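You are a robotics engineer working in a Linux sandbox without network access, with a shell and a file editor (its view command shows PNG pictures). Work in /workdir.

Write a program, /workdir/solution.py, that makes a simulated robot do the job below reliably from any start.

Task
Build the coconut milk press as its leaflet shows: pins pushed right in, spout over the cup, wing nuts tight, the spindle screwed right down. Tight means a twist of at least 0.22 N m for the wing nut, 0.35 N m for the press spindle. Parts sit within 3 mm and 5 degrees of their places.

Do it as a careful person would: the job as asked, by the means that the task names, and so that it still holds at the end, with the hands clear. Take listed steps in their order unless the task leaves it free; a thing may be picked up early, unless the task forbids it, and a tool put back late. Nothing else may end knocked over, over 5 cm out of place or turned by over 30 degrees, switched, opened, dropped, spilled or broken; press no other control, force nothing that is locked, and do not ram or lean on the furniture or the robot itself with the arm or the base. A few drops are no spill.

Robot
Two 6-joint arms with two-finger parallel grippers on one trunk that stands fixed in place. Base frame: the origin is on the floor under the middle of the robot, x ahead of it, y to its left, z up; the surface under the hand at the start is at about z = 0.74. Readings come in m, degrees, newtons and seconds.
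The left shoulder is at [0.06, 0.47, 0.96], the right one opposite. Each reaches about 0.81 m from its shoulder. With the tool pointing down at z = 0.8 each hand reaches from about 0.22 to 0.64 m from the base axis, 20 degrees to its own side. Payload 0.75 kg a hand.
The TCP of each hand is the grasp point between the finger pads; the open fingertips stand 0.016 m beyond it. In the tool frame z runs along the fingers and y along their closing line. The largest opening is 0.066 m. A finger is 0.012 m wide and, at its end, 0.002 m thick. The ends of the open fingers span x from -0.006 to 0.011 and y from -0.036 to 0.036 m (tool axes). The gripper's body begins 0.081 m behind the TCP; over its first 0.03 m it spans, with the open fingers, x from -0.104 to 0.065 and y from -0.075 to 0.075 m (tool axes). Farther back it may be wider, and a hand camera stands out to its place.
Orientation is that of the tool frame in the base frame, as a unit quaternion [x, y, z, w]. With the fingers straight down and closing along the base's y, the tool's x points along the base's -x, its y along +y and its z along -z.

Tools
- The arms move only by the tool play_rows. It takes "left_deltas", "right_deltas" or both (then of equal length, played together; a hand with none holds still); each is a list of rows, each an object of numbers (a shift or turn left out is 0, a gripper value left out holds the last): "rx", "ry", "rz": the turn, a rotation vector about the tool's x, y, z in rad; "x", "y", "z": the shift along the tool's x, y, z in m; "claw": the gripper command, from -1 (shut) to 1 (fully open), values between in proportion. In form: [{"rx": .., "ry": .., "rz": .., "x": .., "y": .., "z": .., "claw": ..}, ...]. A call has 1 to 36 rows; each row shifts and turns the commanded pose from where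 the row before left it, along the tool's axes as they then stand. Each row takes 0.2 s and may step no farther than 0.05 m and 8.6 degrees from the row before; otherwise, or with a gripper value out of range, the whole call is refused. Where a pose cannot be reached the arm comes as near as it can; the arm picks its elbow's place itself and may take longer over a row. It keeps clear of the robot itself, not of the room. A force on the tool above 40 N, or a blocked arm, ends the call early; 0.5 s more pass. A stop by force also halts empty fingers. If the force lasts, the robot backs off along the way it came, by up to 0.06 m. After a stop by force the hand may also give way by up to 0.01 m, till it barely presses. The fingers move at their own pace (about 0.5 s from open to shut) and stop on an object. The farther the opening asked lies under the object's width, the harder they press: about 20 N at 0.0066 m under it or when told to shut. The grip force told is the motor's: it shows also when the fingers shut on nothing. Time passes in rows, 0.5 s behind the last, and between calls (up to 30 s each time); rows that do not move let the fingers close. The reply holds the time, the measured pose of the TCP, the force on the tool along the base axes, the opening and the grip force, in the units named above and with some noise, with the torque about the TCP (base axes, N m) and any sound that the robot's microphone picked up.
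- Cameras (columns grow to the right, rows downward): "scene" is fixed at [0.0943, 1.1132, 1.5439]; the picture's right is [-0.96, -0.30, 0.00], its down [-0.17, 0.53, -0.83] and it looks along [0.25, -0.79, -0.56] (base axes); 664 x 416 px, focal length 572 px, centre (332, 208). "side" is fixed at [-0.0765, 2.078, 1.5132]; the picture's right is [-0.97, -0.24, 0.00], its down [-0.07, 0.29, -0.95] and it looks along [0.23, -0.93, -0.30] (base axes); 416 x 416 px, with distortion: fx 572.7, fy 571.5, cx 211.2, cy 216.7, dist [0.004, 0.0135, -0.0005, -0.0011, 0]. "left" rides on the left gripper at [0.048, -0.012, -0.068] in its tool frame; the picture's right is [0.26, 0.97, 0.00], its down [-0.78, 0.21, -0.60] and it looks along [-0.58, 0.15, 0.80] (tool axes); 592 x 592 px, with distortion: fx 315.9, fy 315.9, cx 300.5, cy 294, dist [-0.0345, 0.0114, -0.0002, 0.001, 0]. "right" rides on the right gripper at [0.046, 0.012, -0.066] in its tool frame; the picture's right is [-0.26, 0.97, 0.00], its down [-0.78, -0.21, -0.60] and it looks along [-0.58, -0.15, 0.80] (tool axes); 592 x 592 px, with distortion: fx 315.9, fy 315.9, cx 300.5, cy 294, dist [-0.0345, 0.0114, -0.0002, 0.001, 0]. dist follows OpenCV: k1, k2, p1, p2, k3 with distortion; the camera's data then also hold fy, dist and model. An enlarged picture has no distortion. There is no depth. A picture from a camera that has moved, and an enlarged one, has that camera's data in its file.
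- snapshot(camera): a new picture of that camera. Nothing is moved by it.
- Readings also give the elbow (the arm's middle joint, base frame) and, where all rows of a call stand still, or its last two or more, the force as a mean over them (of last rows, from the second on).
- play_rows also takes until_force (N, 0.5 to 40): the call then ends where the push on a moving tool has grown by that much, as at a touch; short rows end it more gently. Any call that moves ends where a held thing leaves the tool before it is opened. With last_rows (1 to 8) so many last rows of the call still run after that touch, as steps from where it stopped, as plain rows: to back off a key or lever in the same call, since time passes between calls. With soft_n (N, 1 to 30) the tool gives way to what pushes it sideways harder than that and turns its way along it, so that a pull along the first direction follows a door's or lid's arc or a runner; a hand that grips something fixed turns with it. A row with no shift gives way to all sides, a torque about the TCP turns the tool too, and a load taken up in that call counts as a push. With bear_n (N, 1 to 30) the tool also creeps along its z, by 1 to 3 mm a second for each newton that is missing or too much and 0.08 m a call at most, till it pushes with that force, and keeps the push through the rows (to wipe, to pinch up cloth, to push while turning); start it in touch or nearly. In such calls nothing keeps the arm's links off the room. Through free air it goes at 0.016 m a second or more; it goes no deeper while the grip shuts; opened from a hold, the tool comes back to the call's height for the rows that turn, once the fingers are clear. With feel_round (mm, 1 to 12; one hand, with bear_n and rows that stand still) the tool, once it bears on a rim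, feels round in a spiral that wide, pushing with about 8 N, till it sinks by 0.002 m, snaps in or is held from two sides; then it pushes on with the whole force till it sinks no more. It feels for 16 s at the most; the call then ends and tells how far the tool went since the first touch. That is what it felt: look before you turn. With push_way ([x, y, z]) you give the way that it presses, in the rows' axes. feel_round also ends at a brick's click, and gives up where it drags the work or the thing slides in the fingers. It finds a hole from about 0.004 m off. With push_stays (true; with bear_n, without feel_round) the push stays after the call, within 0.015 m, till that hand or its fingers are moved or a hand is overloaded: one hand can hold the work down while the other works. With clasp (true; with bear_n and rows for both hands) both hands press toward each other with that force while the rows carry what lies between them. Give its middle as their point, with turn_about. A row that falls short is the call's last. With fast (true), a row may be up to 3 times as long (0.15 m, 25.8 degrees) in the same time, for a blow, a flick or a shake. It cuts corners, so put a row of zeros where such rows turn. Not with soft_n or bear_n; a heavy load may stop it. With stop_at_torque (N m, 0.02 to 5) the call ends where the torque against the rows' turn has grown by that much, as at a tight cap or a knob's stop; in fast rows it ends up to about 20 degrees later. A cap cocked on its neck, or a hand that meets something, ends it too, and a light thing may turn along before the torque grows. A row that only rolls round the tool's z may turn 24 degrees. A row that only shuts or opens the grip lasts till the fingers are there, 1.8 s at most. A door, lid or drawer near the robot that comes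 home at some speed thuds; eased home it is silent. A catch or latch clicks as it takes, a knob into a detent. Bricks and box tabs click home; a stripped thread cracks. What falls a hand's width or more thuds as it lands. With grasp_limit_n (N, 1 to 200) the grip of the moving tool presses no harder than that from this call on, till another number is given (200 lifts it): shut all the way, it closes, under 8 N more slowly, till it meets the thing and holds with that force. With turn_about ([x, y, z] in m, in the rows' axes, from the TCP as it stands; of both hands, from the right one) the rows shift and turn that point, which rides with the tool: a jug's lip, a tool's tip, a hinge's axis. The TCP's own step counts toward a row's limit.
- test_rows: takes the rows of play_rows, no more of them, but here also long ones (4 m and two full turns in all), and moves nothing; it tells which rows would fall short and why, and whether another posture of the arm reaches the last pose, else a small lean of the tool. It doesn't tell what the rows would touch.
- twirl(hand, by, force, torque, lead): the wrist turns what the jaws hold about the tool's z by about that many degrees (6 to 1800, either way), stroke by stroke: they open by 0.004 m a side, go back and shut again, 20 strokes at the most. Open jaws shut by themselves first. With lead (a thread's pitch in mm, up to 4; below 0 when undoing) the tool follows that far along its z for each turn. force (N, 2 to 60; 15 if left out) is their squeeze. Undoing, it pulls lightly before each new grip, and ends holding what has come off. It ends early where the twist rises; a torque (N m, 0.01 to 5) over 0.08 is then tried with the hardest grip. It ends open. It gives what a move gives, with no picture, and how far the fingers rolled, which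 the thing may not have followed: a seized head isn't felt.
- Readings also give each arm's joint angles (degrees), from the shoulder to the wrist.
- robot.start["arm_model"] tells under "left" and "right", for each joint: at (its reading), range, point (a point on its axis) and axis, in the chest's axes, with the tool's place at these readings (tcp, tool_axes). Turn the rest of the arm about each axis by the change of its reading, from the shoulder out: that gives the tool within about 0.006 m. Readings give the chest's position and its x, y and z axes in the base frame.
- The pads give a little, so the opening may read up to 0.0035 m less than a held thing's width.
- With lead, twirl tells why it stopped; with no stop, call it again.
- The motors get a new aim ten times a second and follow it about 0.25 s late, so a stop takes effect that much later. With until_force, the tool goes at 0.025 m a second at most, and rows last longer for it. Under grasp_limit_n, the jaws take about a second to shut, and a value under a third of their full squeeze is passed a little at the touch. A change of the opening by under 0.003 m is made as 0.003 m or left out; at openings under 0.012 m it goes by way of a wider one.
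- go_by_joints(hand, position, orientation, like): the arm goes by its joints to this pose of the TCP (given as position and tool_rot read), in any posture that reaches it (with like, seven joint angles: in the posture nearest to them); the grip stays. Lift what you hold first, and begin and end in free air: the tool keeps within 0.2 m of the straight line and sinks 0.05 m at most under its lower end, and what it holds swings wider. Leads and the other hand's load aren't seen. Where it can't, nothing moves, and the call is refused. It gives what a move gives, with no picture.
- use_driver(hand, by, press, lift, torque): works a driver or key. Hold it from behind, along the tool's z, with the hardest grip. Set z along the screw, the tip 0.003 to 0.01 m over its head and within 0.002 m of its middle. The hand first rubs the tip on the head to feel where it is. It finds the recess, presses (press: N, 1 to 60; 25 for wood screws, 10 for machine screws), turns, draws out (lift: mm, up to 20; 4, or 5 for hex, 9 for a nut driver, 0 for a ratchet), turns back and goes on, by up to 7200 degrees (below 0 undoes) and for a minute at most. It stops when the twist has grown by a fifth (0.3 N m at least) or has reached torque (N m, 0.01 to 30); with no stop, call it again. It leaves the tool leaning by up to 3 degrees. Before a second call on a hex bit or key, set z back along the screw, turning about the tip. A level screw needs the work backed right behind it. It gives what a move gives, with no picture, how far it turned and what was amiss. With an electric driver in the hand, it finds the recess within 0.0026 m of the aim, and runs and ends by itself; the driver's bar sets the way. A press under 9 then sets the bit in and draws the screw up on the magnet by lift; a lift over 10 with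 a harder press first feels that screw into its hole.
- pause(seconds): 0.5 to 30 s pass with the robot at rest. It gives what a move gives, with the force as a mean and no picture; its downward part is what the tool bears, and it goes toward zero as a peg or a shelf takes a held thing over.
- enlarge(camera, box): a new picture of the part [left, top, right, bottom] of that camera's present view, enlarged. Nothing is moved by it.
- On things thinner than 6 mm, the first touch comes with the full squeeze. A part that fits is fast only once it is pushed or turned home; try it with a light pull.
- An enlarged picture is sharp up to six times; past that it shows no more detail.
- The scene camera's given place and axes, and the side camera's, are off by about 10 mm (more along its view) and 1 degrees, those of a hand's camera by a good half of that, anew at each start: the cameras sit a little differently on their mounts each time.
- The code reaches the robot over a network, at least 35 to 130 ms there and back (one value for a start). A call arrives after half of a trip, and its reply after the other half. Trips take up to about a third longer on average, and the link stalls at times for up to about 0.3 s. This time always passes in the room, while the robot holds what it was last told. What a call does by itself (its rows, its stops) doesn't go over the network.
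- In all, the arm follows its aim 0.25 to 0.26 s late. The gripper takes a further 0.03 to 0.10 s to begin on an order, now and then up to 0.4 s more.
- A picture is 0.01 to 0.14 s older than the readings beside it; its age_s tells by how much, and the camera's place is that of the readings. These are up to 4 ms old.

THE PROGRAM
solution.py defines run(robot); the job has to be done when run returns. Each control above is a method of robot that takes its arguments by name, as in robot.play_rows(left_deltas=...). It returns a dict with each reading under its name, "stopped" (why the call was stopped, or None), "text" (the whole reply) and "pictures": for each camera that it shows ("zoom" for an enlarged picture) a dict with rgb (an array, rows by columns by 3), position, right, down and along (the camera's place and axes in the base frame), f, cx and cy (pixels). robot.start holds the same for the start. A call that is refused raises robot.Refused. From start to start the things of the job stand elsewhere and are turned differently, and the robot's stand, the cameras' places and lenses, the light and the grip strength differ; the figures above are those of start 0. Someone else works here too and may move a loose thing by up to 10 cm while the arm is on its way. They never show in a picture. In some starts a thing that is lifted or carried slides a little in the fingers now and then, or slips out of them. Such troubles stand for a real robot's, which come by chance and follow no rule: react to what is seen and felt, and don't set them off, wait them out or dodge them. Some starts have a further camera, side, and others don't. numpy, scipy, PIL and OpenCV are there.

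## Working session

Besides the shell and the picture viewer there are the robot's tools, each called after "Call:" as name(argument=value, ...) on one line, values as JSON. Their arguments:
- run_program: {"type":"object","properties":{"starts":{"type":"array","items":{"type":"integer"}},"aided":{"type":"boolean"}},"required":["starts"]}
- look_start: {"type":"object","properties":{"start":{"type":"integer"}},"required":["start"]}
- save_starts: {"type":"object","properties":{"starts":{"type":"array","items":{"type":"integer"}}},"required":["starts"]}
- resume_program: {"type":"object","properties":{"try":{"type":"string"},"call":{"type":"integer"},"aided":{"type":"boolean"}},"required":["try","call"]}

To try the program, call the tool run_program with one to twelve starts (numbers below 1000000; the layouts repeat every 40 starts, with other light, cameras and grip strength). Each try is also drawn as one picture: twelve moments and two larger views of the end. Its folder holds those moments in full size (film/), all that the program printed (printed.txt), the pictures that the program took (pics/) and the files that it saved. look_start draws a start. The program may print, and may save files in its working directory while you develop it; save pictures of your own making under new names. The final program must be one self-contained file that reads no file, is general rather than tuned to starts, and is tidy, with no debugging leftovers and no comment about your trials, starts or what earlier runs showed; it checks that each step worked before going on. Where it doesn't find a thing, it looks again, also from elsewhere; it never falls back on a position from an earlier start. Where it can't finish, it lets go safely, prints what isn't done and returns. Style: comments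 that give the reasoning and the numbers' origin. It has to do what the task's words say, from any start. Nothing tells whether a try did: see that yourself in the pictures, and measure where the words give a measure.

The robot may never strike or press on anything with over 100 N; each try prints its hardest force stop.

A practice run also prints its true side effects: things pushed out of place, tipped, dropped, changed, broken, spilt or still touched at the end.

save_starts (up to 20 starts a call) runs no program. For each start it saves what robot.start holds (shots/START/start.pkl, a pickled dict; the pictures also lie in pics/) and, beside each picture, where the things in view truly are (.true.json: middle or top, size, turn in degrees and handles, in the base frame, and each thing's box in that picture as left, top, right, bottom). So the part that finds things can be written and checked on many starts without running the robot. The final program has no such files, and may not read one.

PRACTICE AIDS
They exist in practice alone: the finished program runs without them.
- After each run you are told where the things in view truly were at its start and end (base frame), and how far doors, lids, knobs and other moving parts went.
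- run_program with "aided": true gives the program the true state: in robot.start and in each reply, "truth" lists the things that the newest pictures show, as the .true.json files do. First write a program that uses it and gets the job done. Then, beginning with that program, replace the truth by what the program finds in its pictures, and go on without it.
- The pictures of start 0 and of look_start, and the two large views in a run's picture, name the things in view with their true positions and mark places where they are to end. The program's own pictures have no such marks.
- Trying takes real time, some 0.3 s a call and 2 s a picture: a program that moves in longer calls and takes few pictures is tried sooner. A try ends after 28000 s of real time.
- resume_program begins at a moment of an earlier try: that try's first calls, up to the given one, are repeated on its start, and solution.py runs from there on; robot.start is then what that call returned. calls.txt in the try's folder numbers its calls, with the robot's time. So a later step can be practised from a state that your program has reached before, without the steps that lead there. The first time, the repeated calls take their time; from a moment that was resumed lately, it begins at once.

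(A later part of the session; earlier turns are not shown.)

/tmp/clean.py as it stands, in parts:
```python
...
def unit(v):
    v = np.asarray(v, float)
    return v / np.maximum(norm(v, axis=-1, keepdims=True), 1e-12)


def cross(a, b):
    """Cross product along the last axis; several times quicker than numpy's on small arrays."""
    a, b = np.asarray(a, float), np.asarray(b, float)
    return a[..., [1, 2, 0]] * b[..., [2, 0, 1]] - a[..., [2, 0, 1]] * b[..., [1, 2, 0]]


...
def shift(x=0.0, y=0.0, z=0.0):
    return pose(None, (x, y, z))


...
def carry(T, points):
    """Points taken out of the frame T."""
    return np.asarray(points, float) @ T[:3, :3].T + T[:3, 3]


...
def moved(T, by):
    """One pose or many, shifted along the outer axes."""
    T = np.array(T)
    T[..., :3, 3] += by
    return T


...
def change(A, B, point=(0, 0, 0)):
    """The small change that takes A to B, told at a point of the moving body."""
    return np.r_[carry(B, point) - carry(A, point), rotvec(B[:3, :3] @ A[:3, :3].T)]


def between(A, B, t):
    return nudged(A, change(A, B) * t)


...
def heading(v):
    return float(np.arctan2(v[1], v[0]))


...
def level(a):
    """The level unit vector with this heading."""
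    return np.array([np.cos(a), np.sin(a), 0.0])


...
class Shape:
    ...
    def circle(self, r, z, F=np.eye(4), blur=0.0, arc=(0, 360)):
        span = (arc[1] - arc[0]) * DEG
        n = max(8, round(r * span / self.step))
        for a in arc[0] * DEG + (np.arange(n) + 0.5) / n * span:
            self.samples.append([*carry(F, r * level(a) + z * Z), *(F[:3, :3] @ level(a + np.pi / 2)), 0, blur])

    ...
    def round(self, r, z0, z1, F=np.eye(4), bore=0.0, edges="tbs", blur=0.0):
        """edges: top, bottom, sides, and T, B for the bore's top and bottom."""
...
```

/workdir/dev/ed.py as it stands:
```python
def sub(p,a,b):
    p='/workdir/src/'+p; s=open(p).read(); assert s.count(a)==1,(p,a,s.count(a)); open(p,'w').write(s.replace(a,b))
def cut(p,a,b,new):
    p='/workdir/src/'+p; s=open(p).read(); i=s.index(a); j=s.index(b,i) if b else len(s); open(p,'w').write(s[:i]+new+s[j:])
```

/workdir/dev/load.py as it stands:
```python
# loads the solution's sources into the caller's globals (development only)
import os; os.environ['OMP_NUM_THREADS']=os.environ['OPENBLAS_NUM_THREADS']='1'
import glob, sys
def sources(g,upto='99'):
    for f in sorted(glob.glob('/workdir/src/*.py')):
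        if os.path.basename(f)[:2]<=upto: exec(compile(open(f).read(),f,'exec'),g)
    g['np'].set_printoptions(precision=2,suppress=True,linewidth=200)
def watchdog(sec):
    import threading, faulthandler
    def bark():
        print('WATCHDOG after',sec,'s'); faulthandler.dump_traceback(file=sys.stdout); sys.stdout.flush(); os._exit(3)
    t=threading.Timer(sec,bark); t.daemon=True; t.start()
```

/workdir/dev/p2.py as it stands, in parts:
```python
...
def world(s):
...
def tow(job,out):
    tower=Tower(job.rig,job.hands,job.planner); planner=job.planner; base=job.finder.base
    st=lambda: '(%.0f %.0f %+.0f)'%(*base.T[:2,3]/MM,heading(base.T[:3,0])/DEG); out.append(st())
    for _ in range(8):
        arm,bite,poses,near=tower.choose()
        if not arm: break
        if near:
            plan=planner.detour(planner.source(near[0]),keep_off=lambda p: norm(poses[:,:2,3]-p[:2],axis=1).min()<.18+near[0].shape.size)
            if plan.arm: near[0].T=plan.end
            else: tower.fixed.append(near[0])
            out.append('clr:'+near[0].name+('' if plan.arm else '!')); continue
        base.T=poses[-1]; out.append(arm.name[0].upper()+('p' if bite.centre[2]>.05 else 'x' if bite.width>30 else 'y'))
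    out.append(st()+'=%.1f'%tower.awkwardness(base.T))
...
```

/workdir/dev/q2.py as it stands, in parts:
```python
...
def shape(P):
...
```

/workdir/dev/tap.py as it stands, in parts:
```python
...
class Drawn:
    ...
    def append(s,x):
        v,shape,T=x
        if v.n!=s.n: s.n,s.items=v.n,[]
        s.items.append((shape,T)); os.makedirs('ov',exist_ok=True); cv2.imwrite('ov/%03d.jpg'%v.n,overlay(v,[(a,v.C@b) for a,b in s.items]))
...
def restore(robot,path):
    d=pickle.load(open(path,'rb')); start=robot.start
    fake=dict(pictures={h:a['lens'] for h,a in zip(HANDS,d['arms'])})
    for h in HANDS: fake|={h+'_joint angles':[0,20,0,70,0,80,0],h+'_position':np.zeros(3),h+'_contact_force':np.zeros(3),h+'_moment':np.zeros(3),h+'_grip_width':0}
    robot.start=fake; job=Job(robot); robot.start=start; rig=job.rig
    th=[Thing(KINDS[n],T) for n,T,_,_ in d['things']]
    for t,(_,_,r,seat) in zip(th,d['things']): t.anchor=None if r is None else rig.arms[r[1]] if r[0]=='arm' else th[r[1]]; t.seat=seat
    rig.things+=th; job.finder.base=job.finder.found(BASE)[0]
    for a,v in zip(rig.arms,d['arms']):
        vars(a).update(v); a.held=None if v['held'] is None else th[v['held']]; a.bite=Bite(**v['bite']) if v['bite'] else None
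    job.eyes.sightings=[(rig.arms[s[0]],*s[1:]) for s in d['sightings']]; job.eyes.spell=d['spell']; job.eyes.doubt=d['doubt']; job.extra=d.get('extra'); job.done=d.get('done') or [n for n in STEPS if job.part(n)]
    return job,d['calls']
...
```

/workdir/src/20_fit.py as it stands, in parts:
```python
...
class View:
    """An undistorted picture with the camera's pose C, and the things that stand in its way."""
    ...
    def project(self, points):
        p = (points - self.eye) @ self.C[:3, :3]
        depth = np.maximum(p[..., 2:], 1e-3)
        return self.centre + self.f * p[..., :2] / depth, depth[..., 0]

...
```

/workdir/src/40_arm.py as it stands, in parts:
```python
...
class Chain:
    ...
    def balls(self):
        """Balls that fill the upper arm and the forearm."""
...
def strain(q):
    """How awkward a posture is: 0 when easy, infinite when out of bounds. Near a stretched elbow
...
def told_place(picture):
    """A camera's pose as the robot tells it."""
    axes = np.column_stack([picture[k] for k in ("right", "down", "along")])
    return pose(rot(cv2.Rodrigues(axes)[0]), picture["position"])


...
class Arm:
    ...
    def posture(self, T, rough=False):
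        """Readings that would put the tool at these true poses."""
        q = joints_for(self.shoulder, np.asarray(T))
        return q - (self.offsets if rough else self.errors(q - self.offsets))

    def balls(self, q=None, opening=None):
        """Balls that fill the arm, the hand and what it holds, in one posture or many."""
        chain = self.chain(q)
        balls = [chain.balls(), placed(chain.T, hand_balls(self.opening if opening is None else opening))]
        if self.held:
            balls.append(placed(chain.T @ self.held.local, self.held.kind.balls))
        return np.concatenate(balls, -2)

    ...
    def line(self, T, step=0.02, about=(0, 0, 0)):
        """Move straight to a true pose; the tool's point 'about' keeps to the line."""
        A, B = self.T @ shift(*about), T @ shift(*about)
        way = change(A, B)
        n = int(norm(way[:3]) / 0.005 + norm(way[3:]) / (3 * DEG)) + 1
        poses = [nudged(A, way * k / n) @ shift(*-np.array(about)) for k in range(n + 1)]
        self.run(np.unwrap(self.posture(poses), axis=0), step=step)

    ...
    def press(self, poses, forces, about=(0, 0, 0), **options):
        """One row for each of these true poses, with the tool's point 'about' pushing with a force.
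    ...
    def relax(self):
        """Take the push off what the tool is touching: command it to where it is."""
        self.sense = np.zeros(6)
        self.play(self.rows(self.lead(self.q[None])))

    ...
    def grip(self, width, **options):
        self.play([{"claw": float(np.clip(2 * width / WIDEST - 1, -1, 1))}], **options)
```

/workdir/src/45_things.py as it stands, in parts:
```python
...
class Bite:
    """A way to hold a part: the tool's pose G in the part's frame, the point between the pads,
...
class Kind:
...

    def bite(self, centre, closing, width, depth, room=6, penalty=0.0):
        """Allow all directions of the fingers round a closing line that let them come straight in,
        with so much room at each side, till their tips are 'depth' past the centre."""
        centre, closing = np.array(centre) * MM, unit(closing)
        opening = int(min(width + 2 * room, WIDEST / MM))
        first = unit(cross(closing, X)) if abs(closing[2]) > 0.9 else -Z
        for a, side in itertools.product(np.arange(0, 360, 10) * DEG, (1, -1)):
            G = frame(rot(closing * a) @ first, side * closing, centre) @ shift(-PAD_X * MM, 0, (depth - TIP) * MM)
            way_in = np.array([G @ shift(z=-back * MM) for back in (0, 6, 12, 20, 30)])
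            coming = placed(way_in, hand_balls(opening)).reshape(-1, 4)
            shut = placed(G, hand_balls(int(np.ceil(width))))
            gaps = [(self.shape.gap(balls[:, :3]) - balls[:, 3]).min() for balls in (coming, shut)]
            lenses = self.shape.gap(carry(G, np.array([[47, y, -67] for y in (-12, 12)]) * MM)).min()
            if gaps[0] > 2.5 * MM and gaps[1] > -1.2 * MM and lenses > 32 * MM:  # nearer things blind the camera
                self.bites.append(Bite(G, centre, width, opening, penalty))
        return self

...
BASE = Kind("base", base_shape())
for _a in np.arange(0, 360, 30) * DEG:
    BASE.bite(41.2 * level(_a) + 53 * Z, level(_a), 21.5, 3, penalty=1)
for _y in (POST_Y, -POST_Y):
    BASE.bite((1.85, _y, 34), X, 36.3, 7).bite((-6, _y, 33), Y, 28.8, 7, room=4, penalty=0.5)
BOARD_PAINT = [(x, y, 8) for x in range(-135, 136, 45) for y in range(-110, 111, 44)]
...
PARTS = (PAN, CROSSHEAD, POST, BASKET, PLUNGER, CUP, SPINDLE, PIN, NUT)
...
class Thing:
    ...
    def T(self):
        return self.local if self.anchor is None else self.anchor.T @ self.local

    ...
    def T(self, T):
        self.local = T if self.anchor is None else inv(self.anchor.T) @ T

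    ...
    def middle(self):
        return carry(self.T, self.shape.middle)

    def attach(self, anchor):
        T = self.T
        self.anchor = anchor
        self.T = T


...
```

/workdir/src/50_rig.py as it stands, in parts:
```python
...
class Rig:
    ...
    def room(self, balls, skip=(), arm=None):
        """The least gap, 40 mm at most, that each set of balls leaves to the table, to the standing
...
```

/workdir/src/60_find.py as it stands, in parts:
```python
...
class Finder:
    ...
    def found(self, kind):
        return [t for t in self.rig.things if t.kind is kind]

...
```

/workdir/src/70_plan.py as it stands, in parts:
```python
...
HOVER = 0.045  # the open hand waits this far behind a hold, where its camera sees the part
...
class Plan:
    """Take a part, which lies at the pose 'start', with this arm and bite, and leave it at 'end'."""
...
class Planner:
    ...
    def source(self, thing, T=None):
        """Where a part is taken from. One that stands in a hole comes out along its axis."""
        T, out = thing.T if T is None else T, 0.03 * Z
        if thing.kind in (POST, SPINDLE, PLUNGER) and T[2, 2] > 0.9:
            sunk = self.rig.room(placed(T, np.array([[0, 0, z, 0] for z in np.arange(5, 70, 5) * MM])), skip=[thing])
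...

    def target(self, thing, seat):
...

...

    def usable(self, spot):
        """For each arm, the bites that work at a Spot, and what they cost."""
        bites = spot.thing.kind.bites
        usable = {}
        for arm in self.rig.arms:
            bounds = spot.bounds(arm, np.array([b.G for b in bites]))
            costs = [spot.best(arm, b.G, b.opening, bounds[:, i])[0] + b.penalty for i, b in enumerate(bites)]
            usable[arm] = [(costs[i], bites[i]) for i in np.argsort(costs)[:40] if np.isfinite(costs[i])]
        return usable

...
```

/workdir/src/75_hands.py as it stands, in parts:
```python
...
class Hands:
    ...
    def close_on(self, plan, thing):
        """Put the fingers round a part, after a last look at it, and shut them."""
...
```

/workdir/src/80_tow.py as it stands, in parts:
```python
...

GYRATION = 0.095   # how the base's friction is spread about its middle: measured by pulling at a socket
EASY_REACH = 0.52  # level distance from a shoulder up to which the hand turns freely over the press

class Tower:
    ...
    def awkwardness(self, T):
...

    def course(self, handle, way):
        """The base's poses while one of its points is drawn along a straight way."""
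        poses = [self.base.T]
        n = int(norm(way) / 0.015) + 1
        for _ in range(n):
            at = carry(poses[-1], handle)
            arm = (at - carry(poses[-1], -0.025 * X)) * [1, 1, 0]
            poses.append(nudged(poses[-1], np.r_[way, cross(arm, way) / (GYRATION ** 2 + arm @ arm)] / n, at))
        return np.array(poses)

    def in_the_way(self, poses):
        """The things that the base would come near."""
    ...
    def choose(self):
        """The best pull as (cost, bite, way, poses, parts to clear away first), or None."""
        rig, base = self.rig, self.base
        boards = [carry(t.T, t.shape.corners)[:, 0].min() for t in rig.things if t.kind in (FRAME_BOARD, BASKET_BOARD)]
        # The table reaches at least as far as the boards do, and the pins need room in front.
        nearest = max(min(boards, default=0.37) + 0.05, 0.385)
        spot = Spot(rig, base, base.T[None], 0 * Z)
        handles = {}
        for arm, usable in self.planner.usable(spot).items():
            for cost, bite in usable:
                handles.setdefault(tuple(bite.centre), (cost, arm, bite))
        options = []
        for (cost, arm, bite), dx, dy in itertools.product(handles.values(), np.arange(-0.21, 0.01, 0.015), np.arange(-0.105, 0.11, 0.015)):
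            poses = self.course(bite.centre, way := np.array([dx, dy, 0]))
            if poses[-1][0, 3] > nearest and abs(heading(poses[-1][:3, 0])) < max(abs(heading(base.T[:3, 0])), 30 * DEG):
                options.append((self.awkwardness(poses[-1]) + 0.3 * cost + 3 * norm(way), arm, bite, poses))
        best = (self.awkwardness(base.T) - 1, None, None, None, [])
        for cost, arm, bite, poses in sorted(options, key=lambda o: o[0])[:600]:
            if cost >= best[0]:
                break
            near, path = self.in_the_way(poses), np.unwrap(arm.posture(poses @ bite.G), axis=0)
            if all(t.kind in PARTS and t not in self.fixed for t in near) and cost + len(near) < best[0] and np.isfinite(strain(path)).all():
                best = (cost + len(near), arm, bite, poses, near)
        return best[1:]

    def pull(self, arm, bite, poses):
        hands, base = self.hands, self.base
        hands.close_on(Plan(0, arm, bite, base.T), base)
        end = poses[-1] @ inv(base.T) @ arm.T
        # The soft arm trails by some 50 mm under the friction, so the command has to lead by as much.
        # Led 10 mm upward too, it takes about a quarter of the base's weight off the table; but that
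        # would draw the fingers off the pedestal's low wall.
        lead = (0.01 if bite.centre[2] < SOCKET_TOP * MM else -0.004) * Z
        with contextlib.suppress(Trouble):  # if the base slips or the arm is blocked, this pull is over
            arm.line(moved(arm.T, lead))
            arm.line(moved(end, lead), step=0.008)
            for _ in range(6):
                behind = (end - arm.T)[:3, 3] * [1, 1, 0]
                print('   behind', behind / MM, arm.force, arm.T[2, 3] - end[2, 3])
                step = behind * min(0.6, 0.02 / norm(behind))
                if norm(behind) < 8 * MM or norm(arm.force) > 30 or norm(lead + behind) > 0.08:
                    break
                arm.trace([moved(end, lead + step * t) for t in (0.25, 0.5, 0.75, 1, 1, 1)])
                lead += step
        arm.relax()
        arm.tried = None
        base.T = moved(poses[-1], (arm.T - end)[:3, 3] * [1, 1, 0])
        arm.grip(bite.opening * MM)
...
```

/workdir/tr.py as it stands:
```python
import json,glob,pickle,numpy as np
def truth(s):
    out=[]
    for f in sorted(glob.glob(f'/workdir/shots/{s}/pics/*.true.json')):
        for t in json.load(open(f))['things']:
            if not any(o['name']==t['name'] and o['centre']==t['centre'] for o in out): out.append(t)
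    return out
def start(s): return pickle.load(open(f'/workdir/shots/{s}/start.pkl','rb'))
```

```bash
cd /workdir/dev; python - <<'E'
from ed import *
sub('45_things.py','.bite((-6, _y, 33), Y, 28.8, 7, room=4, penalty=0.5)','.bite((-10, _y, 34), Y, 28.8, 5, room=3.6, penalty=0.5)')
E
export OMP_NUM_THREADS=1 OPENBLAS_NUM_THREADS=1; (timeout 500 python p2.py t "(12,14,15,18,19,22,26,34,39)" > /tmp/a.txt 2>&1 &  timeout 500 python p2.py tf "range(0,40,2)" > /tmp/b.txt 2>&1; wait); cat /tmp/a.txt; echo; cat /tmp/b.txt
```

```text
12 (491 11 +6) Lp (388 33 +16)=3.9 1s
14 (541 -48 -22) Rx Rp Rp Rx Rp Lx (424 32 -6)=5.7 3s
15 (536 13 +7) Lx Lp clr:pin! Lp (432 51 +27)=18.1 6s
18 (557 -47 -9) Rx Rp Rp Lx (414 29 -5)=4.3 3s
19 (562 17 +3) clr:pan! Rx Lp Lx (422 41 -10)=5.1 3s
22 (523 -24 +11) Rx Lx (389 -39 -10)=2.7 2s
26 (537 9 +11) Lx Lp Lp (422 28 +14)=8.7 2s
34 (540 21 -2) Lx Lp Lp (388 26 +12)=2.9 3s
39 (533 16 -30) Rx (530 -27 -28)=65.0 0s

0 (594 68 -7) (594 68 -7)=105.2 0s
2 (509 -36 -2) Rp (389 -36 -2)=1.6 1s
4 (571 61 -18) (571 61 -18)=84.5 0s
6 (587 89 +7) Lx Lp Lp (387 52 -8)=1.4 3s
8 (553 -22 +2) Lx Rp (387 -51 +12)=1.5 1s
10 (590 -40 +6) (590 -40 +6)=105.3 0s
12 (551 11 +6) Lx Lp (491 36 +30)=41.4 1s
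14 (601 -48 -22) Rx (591 -50 -26)=120.4 0s
16 (580 156 +4) Lp (445 198 -1)=0.0 1s
18 (617 -47 -9) (617 -47 -9)=139.0 0s
20 (591 60 -9) (591 60 -9)=102.7 0s
22 (583 -24 +11) Lx (547 -16 +29)=78.6 0s
24 (579 -39 +14) Lx clr:plunger Lx (539 28 +30)=74.2 2s
26 (597 9 +11) Lx (561 62 +29)=91.5 0s
28 (554 67 +9) clr:plunger! Lx Lp Lx (385 43 -4)=1.1 3s
30 (591 14 -1) (591 14 -1)=113.6 0s
32 (576 116 +0) clr:basket Lp (411 158 -4)=0.1 2s
34 (600 21 -2) (600 21 -2)=122.1 0s
36 (585 15 +0) Lx Lx Lp Lx (387 12 +13)=3.9 3s
38 (632 75 +4) (632 75 +4)=153.9 0s
```

```bash
cd /workdir/dev; python - <<'E'
from ed import *
sub('45_things.py','.bite((-10, _y, 34), Y, 28.8, 5, room=3.6, penalty=0.5)','')
sub('45_things.py','''    def bite(self, centre, closing, width, depth, room=6, penalty=0.0):
        """Allow all directions of the fingers round a closing line that let them come straight in,
        with so much room at each side, till their tips are 'depth' past the centre."""''','''    def bite(self, centre, closing, width, depth, room=6, penalty=0.0, floor=None):
        """Allow all directions of the fingers round a closing line that let them come straight in,
        with so much room at each side, till their tips are 'depth' past the centre. Beside a low
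        wall they go on down till they touch the height 'floor'."""''')
sub('45_things.py','''                self.bites.append(Bite(G, centre, width, opening, penalty))''','''                sink = floor * MM - (shut[:, 2] - shut[:, 3]).min() - MM if floor else 0
                self.bites.append(Bite(moved(G, sink * Z), centre, width, opening, penalty))''')
sub('45_things.py','''    BASE.bite(41.2 * level(_a) + 53 * Z, level(_a), 21.5, 3, penalty=1)''','''    BASE.bite(41.2 * level(_a) + 54 * Z, level(_a), 21.5, 2, penalty=0.5, floor=RECESS_Z)
for _a in np.arange(120, 241, 30) * DEG:
    BASE.bite(30.5 * level(_a) + (CUP_X, 0, 20), level(_a), 3, 1, penalty=1.5, floor=PLATE)''')
sub('70_plan.py','''    def usable(self, spot):
        """For each arm, the bites that work at a Spot, and what they cost."""''','''    def usable(self, spot, most=40):
        """For each arm, the best bites that work at a Spot, and what they cost."""''')
sub('70_plan.py','np.argsort(costs)[:40]','np.argsort(costs)[:most]')
cut('80_tow.py','GYRATION =','EASY_REACH','''# The base's friction (N), and the point and radius of gyration of it: measured by pulling at a socket.
DRAG, DRAG_CENTRE, GYRATION = 12.0, -0.025 * X, 0.095
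''')
sub('80_tow.py','carry(poses[-1], -0.025 * X)','carry(poses[-1], DRAG_CENTRE)')
sub('80_tow.py','n = int(norm(way) / 0.015) + 1','n = int(norm(way) / 0.025) + 1')
cut('80_tow.py','        handles = {}',None,'''        handles = {}
        for arm, usable in self.planner.usable(spot, None).items():
            for cost, bite in usable:
                handles.setdefault(tuple(bite.centre), []).append((cost, arm, bite))
        options = []
        for centre, dx, dy in itertools.product(handles, np.arange(-0.24, 0.01, 0.015), np.arange(-0.12, 0.125, 0.015)):
            poses = self.course(centre, way := np.array([dx, dy, 0]))
            if poses[-1][0, 3] > nearest and abs(heading(poses[-1][:3, 0])) < max(abs(heading(base.T[:3, 0])), 30 * DEG):
                options.append((self.awkwardness(poses[-1]) + 3 * norm(way), handles[centre], poses))
        best = (self.awkwardness(base.T) - 0.8, None, None, None, [])
        for least, holds, poses in sorted(options, key=lambda o: o[0])[:1500]:
            if least >= best[0]:
                break
            near = self.in_the_way(poses)
            for cost, arm, bite in holds if all(t.kind in PARTS and t not in self.fixed for t in near) else ():
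                path = np.unwrap(arm.posture(poses @ bite.G), axis=0)
                cost = least + len(near) + 0.3 * (cost + strain(path).max())
                if cost < best[0] and rig.room(arm.balls(path, bite.opening), [base, *near]).min() > 0.004:
                    best = (cost, arm, bite, poses, near)
        return best[1:]

    def pull(self, arm, bite, poses):
        """The soft arm would trail by some 50 mm under the friction, so it is told the force too."""
        base = self.base
        self.hands.close_on(Plan(0, arm, bite, base.T), base)
        tools = [between(a, b, t) @ inv(poses[0]) @ arm.T for a, b in zip(poses, poses[1:]) for t in (1 / 3, 2 / 3, 1)]
        slide = change(poses[0], poses[-1], DRAG_CENTRE)
        # Pressing down keeps the fingers on a low wall.
        force = DRAG * slide[:3] / np.hypot(norm(slide[:3]), GYRATION * slide[5]) - 4 * Z * (bite.penalty > 0)
        with contextlib.suppress(Trouble):  # if the base slips or the arm is blocked, this pull is over
            arm.press([arm.T] * 3 + tools + tools[-1:], [force * min(k / 4, 1) for k in range(1, len(tools) + 5)])
            for _ in range(6):
                behind = (tools[-1] - arm.T)[:3, 3] * [1, 1, 0]
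                print('   behind', behind / MM, force, arm.force, arm.T[2, 3] - tools[-1][2, 3])
                if norm(behind) < 8 * MM or behind @ force < 0:
                    break
                force = force + unit(behind) * min(150 * norm(behind), 3)
                arm.press(tools[-1:] * 4, [force] * 4)
        arm.relax()
        arm.tried = None
        along = int(np.argmin([norm((T - arm.T)[:3, 3]) for T in tools]))
        base.T = moved(poses[(along + 2) // 3], (arm.T - tools[along])[:3, 3] * [1, 1, 0])
        arm.grip(bite.opening * MM)
        arm.line(arm.T @ shift(z=-HOVER), step=0.012)
''')
sub('80_tow.py','(bite.penalty > 0)','(bite.width < 30)')
E
sed -i "s/('p' if bite.centre\[2\]>.05 else 'x' if bite.width>30 else 'y')/('p' if bite.centre[2]>.05 else 'x' if bite.width>30 else 'r')/" p2.py
export OMP_NUM_THREADS=1 OPENBLAS_NUM_THREADS=1; (timeout 500 python p2.py t "(0,3,5,9,12,14,15,18,19,22,26,34,39)" > /tmp/a.txt 2>&1 &  timeout 500 python p2.py tf "range(0,40,4)" > /tmp/b.txt 2>&1; wait); cat /tmp/a.txt; echo; cat /tmp/b.txt
```

```text
0 (534 68 -7) Lr (385 104 -4)=1.4 4s
3 (541 6 +2) Lp (391 -22 +4)=2.3 4s
5 (524 -55 -6) Rp (394 -45 +10)=1.9 4s
9 (533 2 -4) Rp (386 50 -10)=1.3 4s
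12 (491 11 +6) Lp (386 39 +2)=1.4 4s
14 (541 -48 -22) Rr (421 -49 +7)=5.1 3s
15 (536 13 +7) Lp (392 44 -14)=2.0 4s
18 (557 -47 -9) Rr (411 -42 +8)=3.6 3s
19 (562 17 +3) clr:pan! Lr (424 44 -12)=5.5 5s
22 (523 -24 +11) Rp (389 -40 +10)=1.5 4s
26 (537 9 +11) Lp (424 43 -7)=5.5 4s
34 (540 21 -2) Lp (390 35 -3)=1.5 4s
39 (533 16 -30) Lp (389 37 +1)=1.5 3s

0 (594 68 -7) Lr (387 100 +1)=2.2 3s
4 (571 61 -18) Lr (390 123 -0)=0.6 3s
8 (553 -22 +2) Rp (388 -36 +3)=1.3 3s
12 (551 11 +6) Lp (386 38 +2)=1.3 4s
16 (580 156 +4) Lp (445 198 -1)=0.0 4s
20 (591 60 -9) Lr (385 134 -2)=0.1 3s
24 (579 -39 +14) Rr (388 -42 -1)=1.4 3s
28 (554 67 +9) Lr (398 130 -5)=0.4 3s
32 (576 116 +0) clr:basket Lp (411 158 -4)=0.1 6s
36 (585 15 +0) Lr (389 41 -9)=1.4 3s
```

```bash
cd /workdir/dev; cat > t8.py <<'E'
from tap import *
import sys; sys.path.append('..'); from tr import start,truth
ims=[]
for s in (14,18,19,26,2,23,35,7):
    p=start(s)['pictures']['scene']; v=View(p,told_place(p)); im=np.ascontiguousarray(p['rgb'][...,::-1]).copy()
    for x,c in ((.2,(255,255,0)),(.25,(0,255,0)),(.3,(255,0,255)),(.35,(0,255,255))):
        for u in v.project(np.array([[x,y,TABLE] for y in np.arange(-.6,.6,.03)]))[0]: cv2.circle(im,tuple(int(a) for a in u),1,c,-1)
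    u=v.project(np.array([.35,0,TABLE]))[0].astype(int); x0=int(np.clip(u[0]-150,0,im.shape[1]-300)); y0=int(np.clip(u[1]-120,0,im.shape[0]-240))
    im=cv2.resize(im[y0:y0+240,x0:x0+300],(480,384),interpolation=cv2.INTER_CUBIC); cv2.putText(im,str(s),(5,25),0,.9,(255,255,255),2); ims.append(im)
cv2.imwrite('../v/o2.png',np.vstack([np.hstack(ims[:4]),np.hstack(ims[4:])]))
E
python t8.py
```

```text
(no output)
```

View /workdir/v/o2.png

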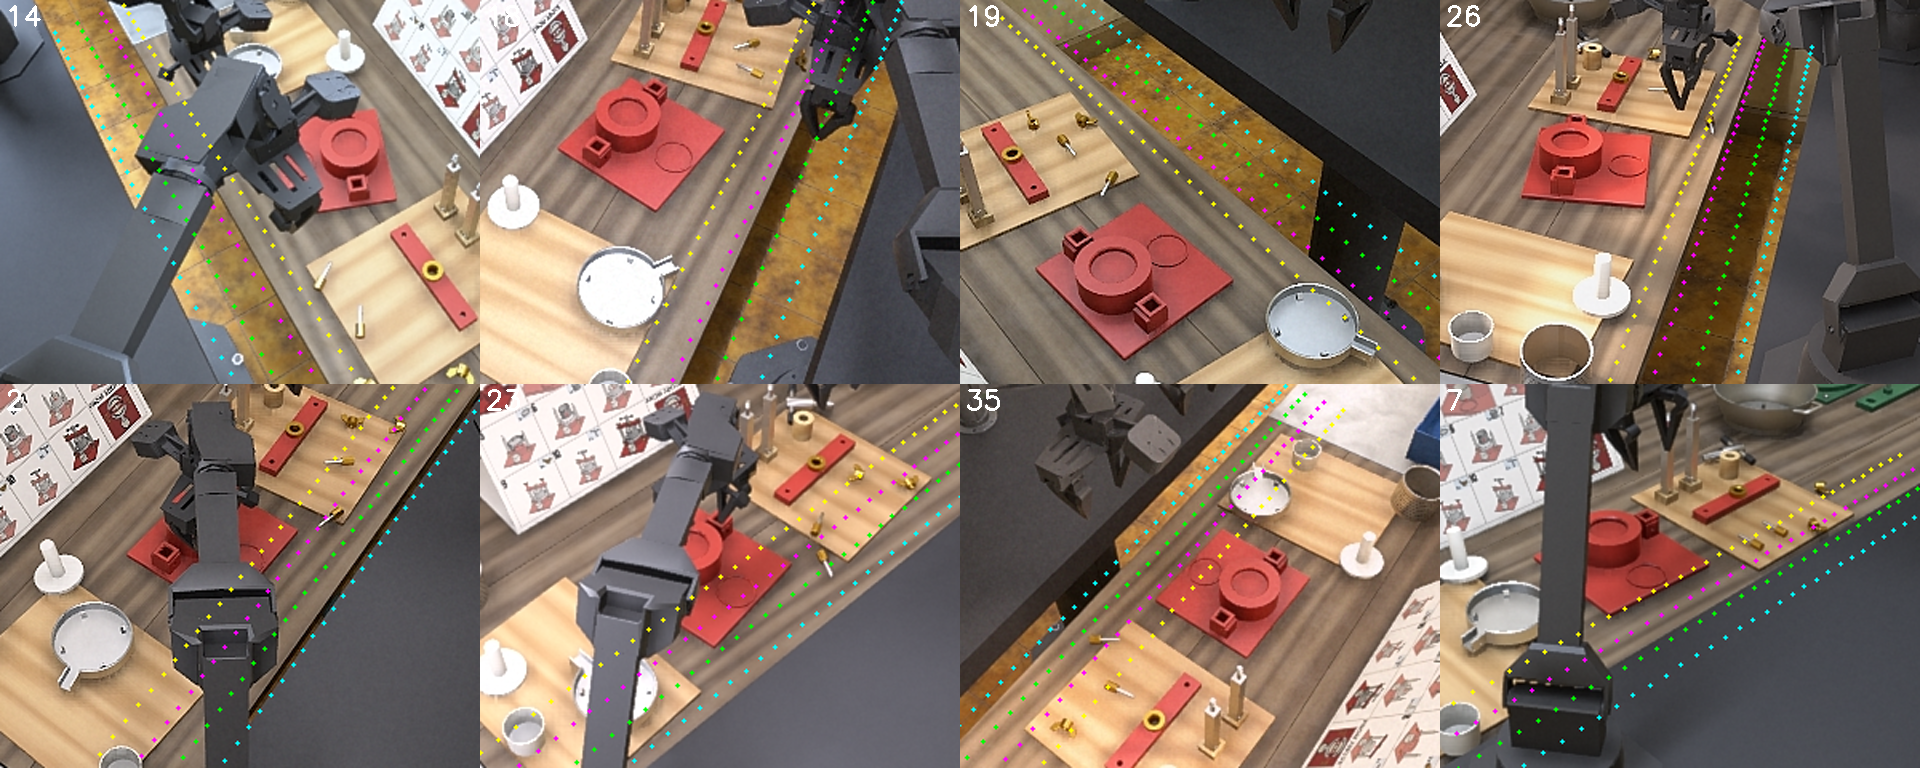

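```bash
cd /workdir/dev; python - <<'E'
import sys; sys.path.append('..')
from tr import *
A=[(t['centre'],s,t['name']) for s in range(40) for t in truth(s) if not any(w in t['name'] for w in('board','leaflet','stirrer'))]
print(sorted(A)[:5]); print(sorted(A)[-3:]); print(sorted(A,key=lambda a:a[0][1])[:2],sorted(A,key=lambda a:a[0][1])[-2:])
E
export OMP_NUM_THREADS=1 OPENBLAS_NUM_THREADS=1; (timeout 560 python p2.py ts "range(0,40,2)" > /tmp/a.txt 2>&1 &  timeout 560 python p2.py ts "range(1,40,2)" > /tmp/b.txt 2>&1; wait); sort -n /tmp/a.txt /tmp/b.txt | sed 's/([^)]*) [A-Za-z:! ]*(/(/'
```

```text
[([0.275, 0.464, 0.767], 7, 'white milk cup'), ([0.281, 0.42, 0.765], 34, 'white milk cup'), ([0.282, -0.247, 0.756], 7, 'wing nut'), ([0.283, -0.178, 0.755], 2, 'locking pin'), ([0.286, -0.427, 0.756], 2, 'wing nut')]
[([0.719, 0.342, 0.759], 12, 'white milk cup'), ([0.73, 0.505, 0.777], 27, 'press plunger'), ([0.762, 0.365, 0.777], 4, 'press plunger')]
[([0.358, -0.527, 0.748], 10, 'wing nut'), ([0.599, -0.484, 0.754], 5, 'press spindle')] [([0.546, 0.528, 0.78], 27, 'press basket'), ([0.496, 0.586, 0.759], 32, 'white milk cup')]
0 (385 104 -4)=1.4 lpin:d3>1.7 rpin:4.1 pan:w>0.0 lnut:inf rnut:inf spi:inf 28s
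1 (385 49 -17)=1.9 lpin:inf rpin:w>4.1 pan:w>0.2 lnut:inf rnut:inf spi:inf 25s
2 (391 -39 +3)=1.5 lpin:inf pan:w>0.3 rnut:inf 16s
3 (391 -22 +4)=2.3 lpin:3.3 pan:w>0.2 bas:w>0.0 rnut:inf spi:inf 27s
4 (387 113 -6)=0.8 lpin:4.0 rpin:d3>1.8 pan:w>0.0 lnut:inf rnut:inf 28s
5 (394 -45 +10)=1.9 rpin:d3>1.4 pan:W>0.6 bas:w>0.1 lnut:inf rnut:inf 29s
6 (392 130 +1)=0.5 lpos:inf lpin:inf rpin:3.7 pan:W>0.0 lnut:d2>0.0 rnut:inf spi:inf 23s
7 (389 111 -8)=1.0 rpin:d3>1.9 pan:w>0.2 lnut:inf rnut:inf spi:inf 25s
8 (388 -36 +3)=1.3 pan:W>0.8 lnut:3.1 rnut:inf spi:inf 20s
9 (386 50 -10)=1.3 lpin:d4>2.3 rpin:4.0 pan:w>0.1 lnut:inf rnut:inf 27s
10 (393 -109 +9)=1.3 pan:inf bas:W>1.3 rnut:inf 22s
11 (385 38 -15)=1.7 lpin:3.4 rpin:inf pan:w>0.1 lnut:inf rnut:inf spi:inf 25s
12 (386 39 +2)=1.4 lpin:8.0 pan:w>0.2 lnut:inf rnut:inf 19s
13 (392 125 -3)=0.5 lpin:d3>2.3 rpin:d3>1.6 pan:w>0.2 lnut:inf rnut:inf spi:inf 29s
14 (421 -49 +7)=5.1 rpin:4.2 pan:W>1.1 bas:w>0.2 lnut:inf rnut:inf 30s
15 (392 44 -14)=2.0 lpin:d5>3.6 rpin:w>3.9 pan:w>0.2 lnut:inf rnut:inf 40s
16 (445 198 -1)=0.0 lpos:inf lpin:inf rpin:d2>1.1 pan:w>0.0 cro:inf lnut:inf rnut:inf spi:d2>1.5 24s
17 (396 118 -2)=1.1 lpin:d3>2.0 rpin:4.1 pan:w>0.5 lnut:inf rnut:inf spi:inf 22s
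18 (411 -42 +8)=3.6 pan:W>0.6 bas:w>0.1 rnut:inf 17s
19 (424 44 -12)=5.5 lpin:inf rpin:3.1 pan:w>0.2 rnut:inf spi:inf 21s
20 (394 132 -11)=0.5 lpin:d3>1.9 rpin:d2>1.2 pan:w>0.0 lnut:inf rnut:inf spi:inf 28s
21 (388 38 -6)=1.3 lpin:d4>2.8 pan:w>0.2 lnut:inf rnut:inf spi:inf 20s
22 (389 -40 +10)=1.5 lpin:w>2.3 pan:w>0.4 lnut:inf rnut:inf spi:inf 16s
23 (386 -32 -3)=1.5 lpin:4.4 rpin:4.3 pan:w>0.2 bas:w>0.0 lnut:inf rnut:inf spi:inf 32s
24 (386 -48 +4)=1.2 lpin:w>2.4 pan:w>0.4 lnut:inf rnut:inf spi:inf 26s
25 (390 43 -9)=1.5 lpin:d4>2.7 rpin:inf pan:w>0.2 lnut:inf rnut:inf spi:d2>1.3 26s
26 (424 43 -7)=5.5 lpin:d3>1.7 pan:w>0.7 lnut:inf rnut:inf spi:d4>2.7 26s
27 (413 160 -1)=0.0 lpos:inf lpin:inf rpin:d2>1.5 pan:w>0.0 cro:inf lnut:inf rnut:inf spi:d3>1.3 25s
28 (395 131 -9)=0.4 lpin:inf rpin:d3>1.8 pan:w>0.0 lnut:inf rnut:inf spi:inf 22s
29 (385 31 -2)=1.3 lpin:d5>2.4 pan:w>0.2 lnut:inf rnut:inf spi:d3>1.7 28s
30 (396 43 -4)=1.9 lpin:d3>2.1 pan:w>0.2 rnut:inf spi:inf 23s
31 (387 116 +2)=1.0 pan:w>0.0 lnut:inf rnut:inf spi:inf 16s
32 (411 158 -4)=0.1 lpos:inf rpin:inf pan:w>0.0 cro:3.3 lnut:inf rnut:inf spi:d2>1.4 24s
33 (387 146 -1)=0.0 lpos:inf lpin:d3>1.7 rpin:d2>1.3 pan:w>0.0 cro:inf lnut:d0>0.0 rnut:inf spi:inf 30s
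34 (390 35 -3)=1.5 lpin:5.6 pan:w>0.2 lnut:inf rnut:inf 22s
35 (386 -36 +7)=1.3 lpin:w>2.6 rpin:3.2 pan:w>0.5 lnut:inf rnut:inf 30s
36 (390 43 -3)=1.4 lpin:d5>2.6 pan:w>0.2 lnut:inf rnut:inf 21s
37 (389 37 -1)=1.4 lpin:d4>2.6 pan:w>0.2 lnut:3.5 rnut:inf spi:inf 28s
38 (392 117 -1)=1.0 lpin:inf rpin:3.7 pan:w>0.4 lnut:inf rnut:inf spi:inf 18s
39 (389 37 +1)=1.5 lpin:8.6 pan:w>0.1 lnut:inf rnut:inf spi:inf 17s
```

```bash
cd /workdir/dev; cat > p3.py <<'E'
from p2 import *
def upto(s,name):
    job=world(s); tow(job,[])
    for n in STEPS:
        seat=job.seat(n)
        if n==name: return job,seat
        t=[t for t in job.finder.found(seat.kind) if not t.seat][0]; t.T=seat.place()@shift(z=-seat.travel); t.attach(job.finder.base); t.seat=n
def desc(b): return '%s%d/%d'%('xyz'[np.abs(b.G[:3,1]).argmax()],b.centre[2]/MM,round(np.arctan2(b.G[:3,2]@cross(Z,b.G[:3,1]*np.sign(b.G[:3,1].sum())),-b.G[2,2])/DEG))
def show(U): return {a.name[0]:sorted({desc(b)+':%.1f'%c for c,b in u},key=lambda x:float(x.split(':')[1]))[:9] for a,u in U.items() if u}
if __name__=='__main__':
  for a in sys.argv[1:]:
    s,name=a.split(':'); job,seat=upto(int(s),name); P=job.planner
    print('==',a,job.finder.base.T[:2,3])
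    for t in [t for t in job.finder.found(seat.kind) if not t.seat]:
        print(' src',t.middle.round(3),t.T[2,:3].round(2),*['\n    %s %s'%(k,' '.join(v)) for k,v in show(P.usable(P.source(t))).items()])
    print(' tgt',*['\n    %s %s'%(k,' '.join(v)) for k,v in show(P.usable(P.target(t,seat))).items()])
E
python - <<'E'
from p3 import *
for k in (NUT,SPINDLE,PIN,POST): print(k.name,sorted({desc(b) for b in k.bites})); print([R[2,:3].round(2).tolist() for R in k.rests])
E
python p3.py "0:left nut" "9:right nut" "0:spindle" "6:left post" "1:left pin"
```

```text
wing nut ['x19/-10', 'x19/-100', 'x19/-110', 'x19/-120', 'x19/-130', 'x19/-140', 'x19/-150', 'x19/-160', 'x19/-170', 'x19/-20', 'x19/-30', 'x19/-40', 'x19/-50', 'x19/-60', 'x19/-70', 'x19/-80', 'x19/-90', 'x19/0', 'x19/10', 'x19/100', 'x19/110', 'x19/120', 'x19/130', 'x19/140', 'x19/150', 'x19/160', 'x19/170', 'x19/180', 'x19/20', 'x19/30', 'x19/40', 'x19/50', 'x19/60', 'x19/70', 'x19/80', 'x19/90', 'y7/-10', 'y7/-100', 'y7/-110', 'y7/-120', 'y7/-130', 'y7/-140', 'y7/-150', 'y7/-160', 'y7/-170', 'y7/-20', 'y7/-30', 'y7/-40', 'y7/-50', 'y7/-60', 'y7/-70', 'y7/-80', 'y7/-90', 'y7/0', 'y7/10', 'y7/100', 'y7/110', 'y7/120', 'y7/130', 'y7/140', 'y7/150', 'y7/160', 'y7/170', 'y7/180', 'y7/20', 'y7/30', 'y7/40', 'y7/50', 'y7/60', 'y7/70', 'y7/80', 'y7/90']
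[[0.0, 0.0, 1.0], [0.75, 0.15, 0.65], [0.75, -0.15, 0.65], [-0.2, -0.98, 0.0], [0.2, -0.98, 0.0], [-0.0, -0.81, -0.59], [0.0, 0.0, -1.0]]
spindle ['x60/-10', 'x60/-100', 'x60/-110', 'x60/-120', 'x60/-130', 'x60/-140', 'x60/-150', 'x60/-160', 'x60/-170', 'x60/-20', 'x60/-30', 'x60/-40', 'x60/-50', 'x60/-60', 'x60/-70', 'x60/-80', 'x60/-90', 'x60/0', 'x60/10', 'x60/100', 'x60/110', 'x60/120', 'x60/130', 'x60/140', 'x60/150', 'x60/160', 'x60/170', 'x60/180', 'x60/20', 'x60/30', 'x60/40', 'x60/50', 'x60/60', 'x60/70', 'x60/80', 'x60/90', 'y50/-100', 'y50/-110', 'y50/-120', 'y50/-130', 'y50/-140', 'y50/-150', 'y50/-160', 'y50/-170', 'y50/-50', 'y50/-60', 'y50/-70', 'y50/-80', 'y50/-90', 'y50/100', 'y50/110', 'y50/120', 'y50/130', 'y50/140', 'y50/150', 'y50/160', 'y50/170', 'y50/180', 'y50/50', 'y50/60', 'y50/70', 'y50/80', 'y50/90']
[[-1.0, 0.08, 0.0], [0.0, 0.0, -1.0]]
pin ['y-13/-10', 'y-13/-100', 'y-13/-110', 'y-13/-120', 'y-13/-130', 'y-13/-140', 'y-13/-150', 'y-13/-160', 'y-13/-170', 'y-13/-20', 'y-13/-30', 'y-13/-40', 'y-13/-50', 'y-13/-60', 'y-13/-70', 'y-13/-80', 'y-13/-90', 'y-13/0', 'y-13/10', 'y-13/100', 'y-13/110', 'y-13/120', 'y-13/130', 'y-13/140', 'y-13/150', 'y-13/160', 'y-13/170', 'y-13/180', 'y-13/20', 'y-13/30', 'y-13/40', 'y-13/50', 'y-13/60', 'y-13/70', 'y-13/80', 'y-13/90']
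[[0.0, 0.0, 1.0], [0.0, 1.0, 0.0]]
post ['x115/-10', 'x115/-100', 'x115/-110', 'x115/-120', 'x115/-130', 'x115/-140', 'x115/-150', 'x115/-20', 'x115/-30', 'x115/-40', 'x115/-50', 'x115/-60', 'x115/-70', 'x115/-80', 'x115/-90', 'x115/0', 'x115/10', 'x115/100', 'x115/110', 'x115/120', 'x115/130', 'x115/140', 'x115/150', 'x115/20', 'x115/30', 'x115/40', 'x115/50', 'x115/60', 'x115/70', 'x115/80', 'x115/90', 'x85/-10', 'x85/-100', 'x85/-110', 'x85/-120', 'x85/-130', 'x85/-140', 'x85/-150', 'x85/-20', 'x85/-30', 'x85/-40', 'x85/-50', 'x85/-60', 'x85/-70', 'x85/-80', 'x85/-90', 'x85/0', 'x85/10', 'x85/100', 'x85/110', 'x85/120', 'x85/130', 'x85/140', 'x85/150', 'x85/20', 'x85/30', 'x85/40', 'x85/50', 'x85/60', 'x85/70', 'x85/80', 'x85/90', 'y115/-10', 'y115/-100', 'y115/-110', 'y115/-120', 'y115/-130', 'y115/-140', 'y115/-150', 'y115/-20', 'y115/-30', 'y115/-40', 'y115/-50', 'y115/-60', 'y115/-70', 'y115/-80', 'y115/-90', 'y115/0', 'y115/10', 'y115/100', 'y115/110', 'y115/120', 'y115/130', 'y115/140', 'y115/150', 'y115/20', 'y115/30', 'y115/40', 'y115/50', 'y115/60', 'y115/70', 'y115/80', 'y115/90', 'y85/-10', 'y85/-100', 'y85/-110', 'y85/-120', 'y85/-130', 'y85/-140', 'y85/-150', 'y85/-20', 'y85/-30', 'y85/-40', 'y85/-50', 'y85/-60', 'y85/-70', 'y85/-80', 'y85/-90', 'y85/0', 'y85/10', 'y85/100', 'y85/110', 'y85/120', 'y85/130', 'y85/140', 'y85/150', 'y85/20', 'y85/30', 'y85/40', 'y85/50', 'y85/60', 'y85/70', 'y85/80', 'y85/90']
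[[0.0, 0.0, 1.0], [0.0, -1.0, 0.0], [1.0, 0.0, 0.0], [0.0, 0.0, -1.0]]
== 0:left nut [0.39 0.1 ]
 src [ 0.29 -0.29  0.75] [-0.2  -0.98  0.  ]
 src [ 0.36 -0.3   0.76] [-0.2  -0.98  0.  ]
 tgt 
    l x19/-10:0.0 y7/0:0.0 y7/30:0.0 y7/-20:0.0 x19/-30:0.0 x19/10:0.0 x19/20:0.0 y7/20:0.0 x19/30:0.0
== 9:right nut [0.39 0.05]
 src [ 0.41 -0.32  0.76] [-0.2  -0.98  0.  ]
 tgt 
    l y7/30:0.0 x19/-30:0.0 x19/30:0.0 y7/-30:0.0 x19/40:0.1 y7/-40:0.1 x19/20:0.1 y7/40:0.1 y7/-20:0.1 
    r x19/-10:0.0 y7/30:0.0 y7/-20:0.0 x19/-30:0.0 x19/10:0.0 x19/20:0.0 y7/20:0.0 x19/30:0.0 y7/10:0.0
== 0:spindle [0.39 0.1 ]
 src [ 0.46 -0.35  0.75] [-1.    0.08  0.  ]
 tgt 
    l x60/-10:0.0 x60/-20:0.0 x60/30:0.0 x60/-30:0.0 x60/10:0.0 x60/0:0.0 x60/20:0.0 y50/60:0.1 y50/-50:0.1 
    r x60/50:0.3 x60/-50:0.3 x60/-60:1.8 x60/60:1.8
== 6:left post [0.39 0.13]
 src [ 0.58 -0.13  0.83] [0. 0. 1.] 
    r y85/30:0.1 y85/40:0.1 y85/-40:0.1 y85/-30:0.1 y85/-50:0.2 y85/50:0.2 y85/60:0.2 y85/-60:0.2 y85/70:0.3
 src [ 0.59 -0.19  0.83] [0. 0. 1.] 
    r x85/-40:0.1 x85/-50:0.1 x85/50:0.1 y85/30:0.1 y85/40:0.1 y85/-40:0.1 x85/40:0.1 y85/-30:0.1 x85/-60:0.2
 tgt 
    l x85/20:0.0 y85/0:0.0 x85/10:0.0 x85/0:0.0 x85/-10:0.0 y85/10:0.0 y85/20:0.0 y85/-10:0.0 y85/-20:0.0
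== 1:left pin [0.39 0.05]
 src [ 0.35 -0.11  0.75] [0. 1. 0.]
 src [ 0.37 -0.23  0.76] [0. 1. 0.] 
    r y-13/90:0.5 y-13/-90:0.5 y-13/-80:0.7 y-13/-100:0.7 y-13/80:0.7 y-13/100:0.7 y-13/110:0.9 y-13/-110:0.9 y-13/-70:1.0
 tgt 
    l y-13/130:0.5 y-13/140:0.5 y-13/-140:0.5 y-13/-130:0.5 y-13/100:1.2 y-13/-100:1.2
```

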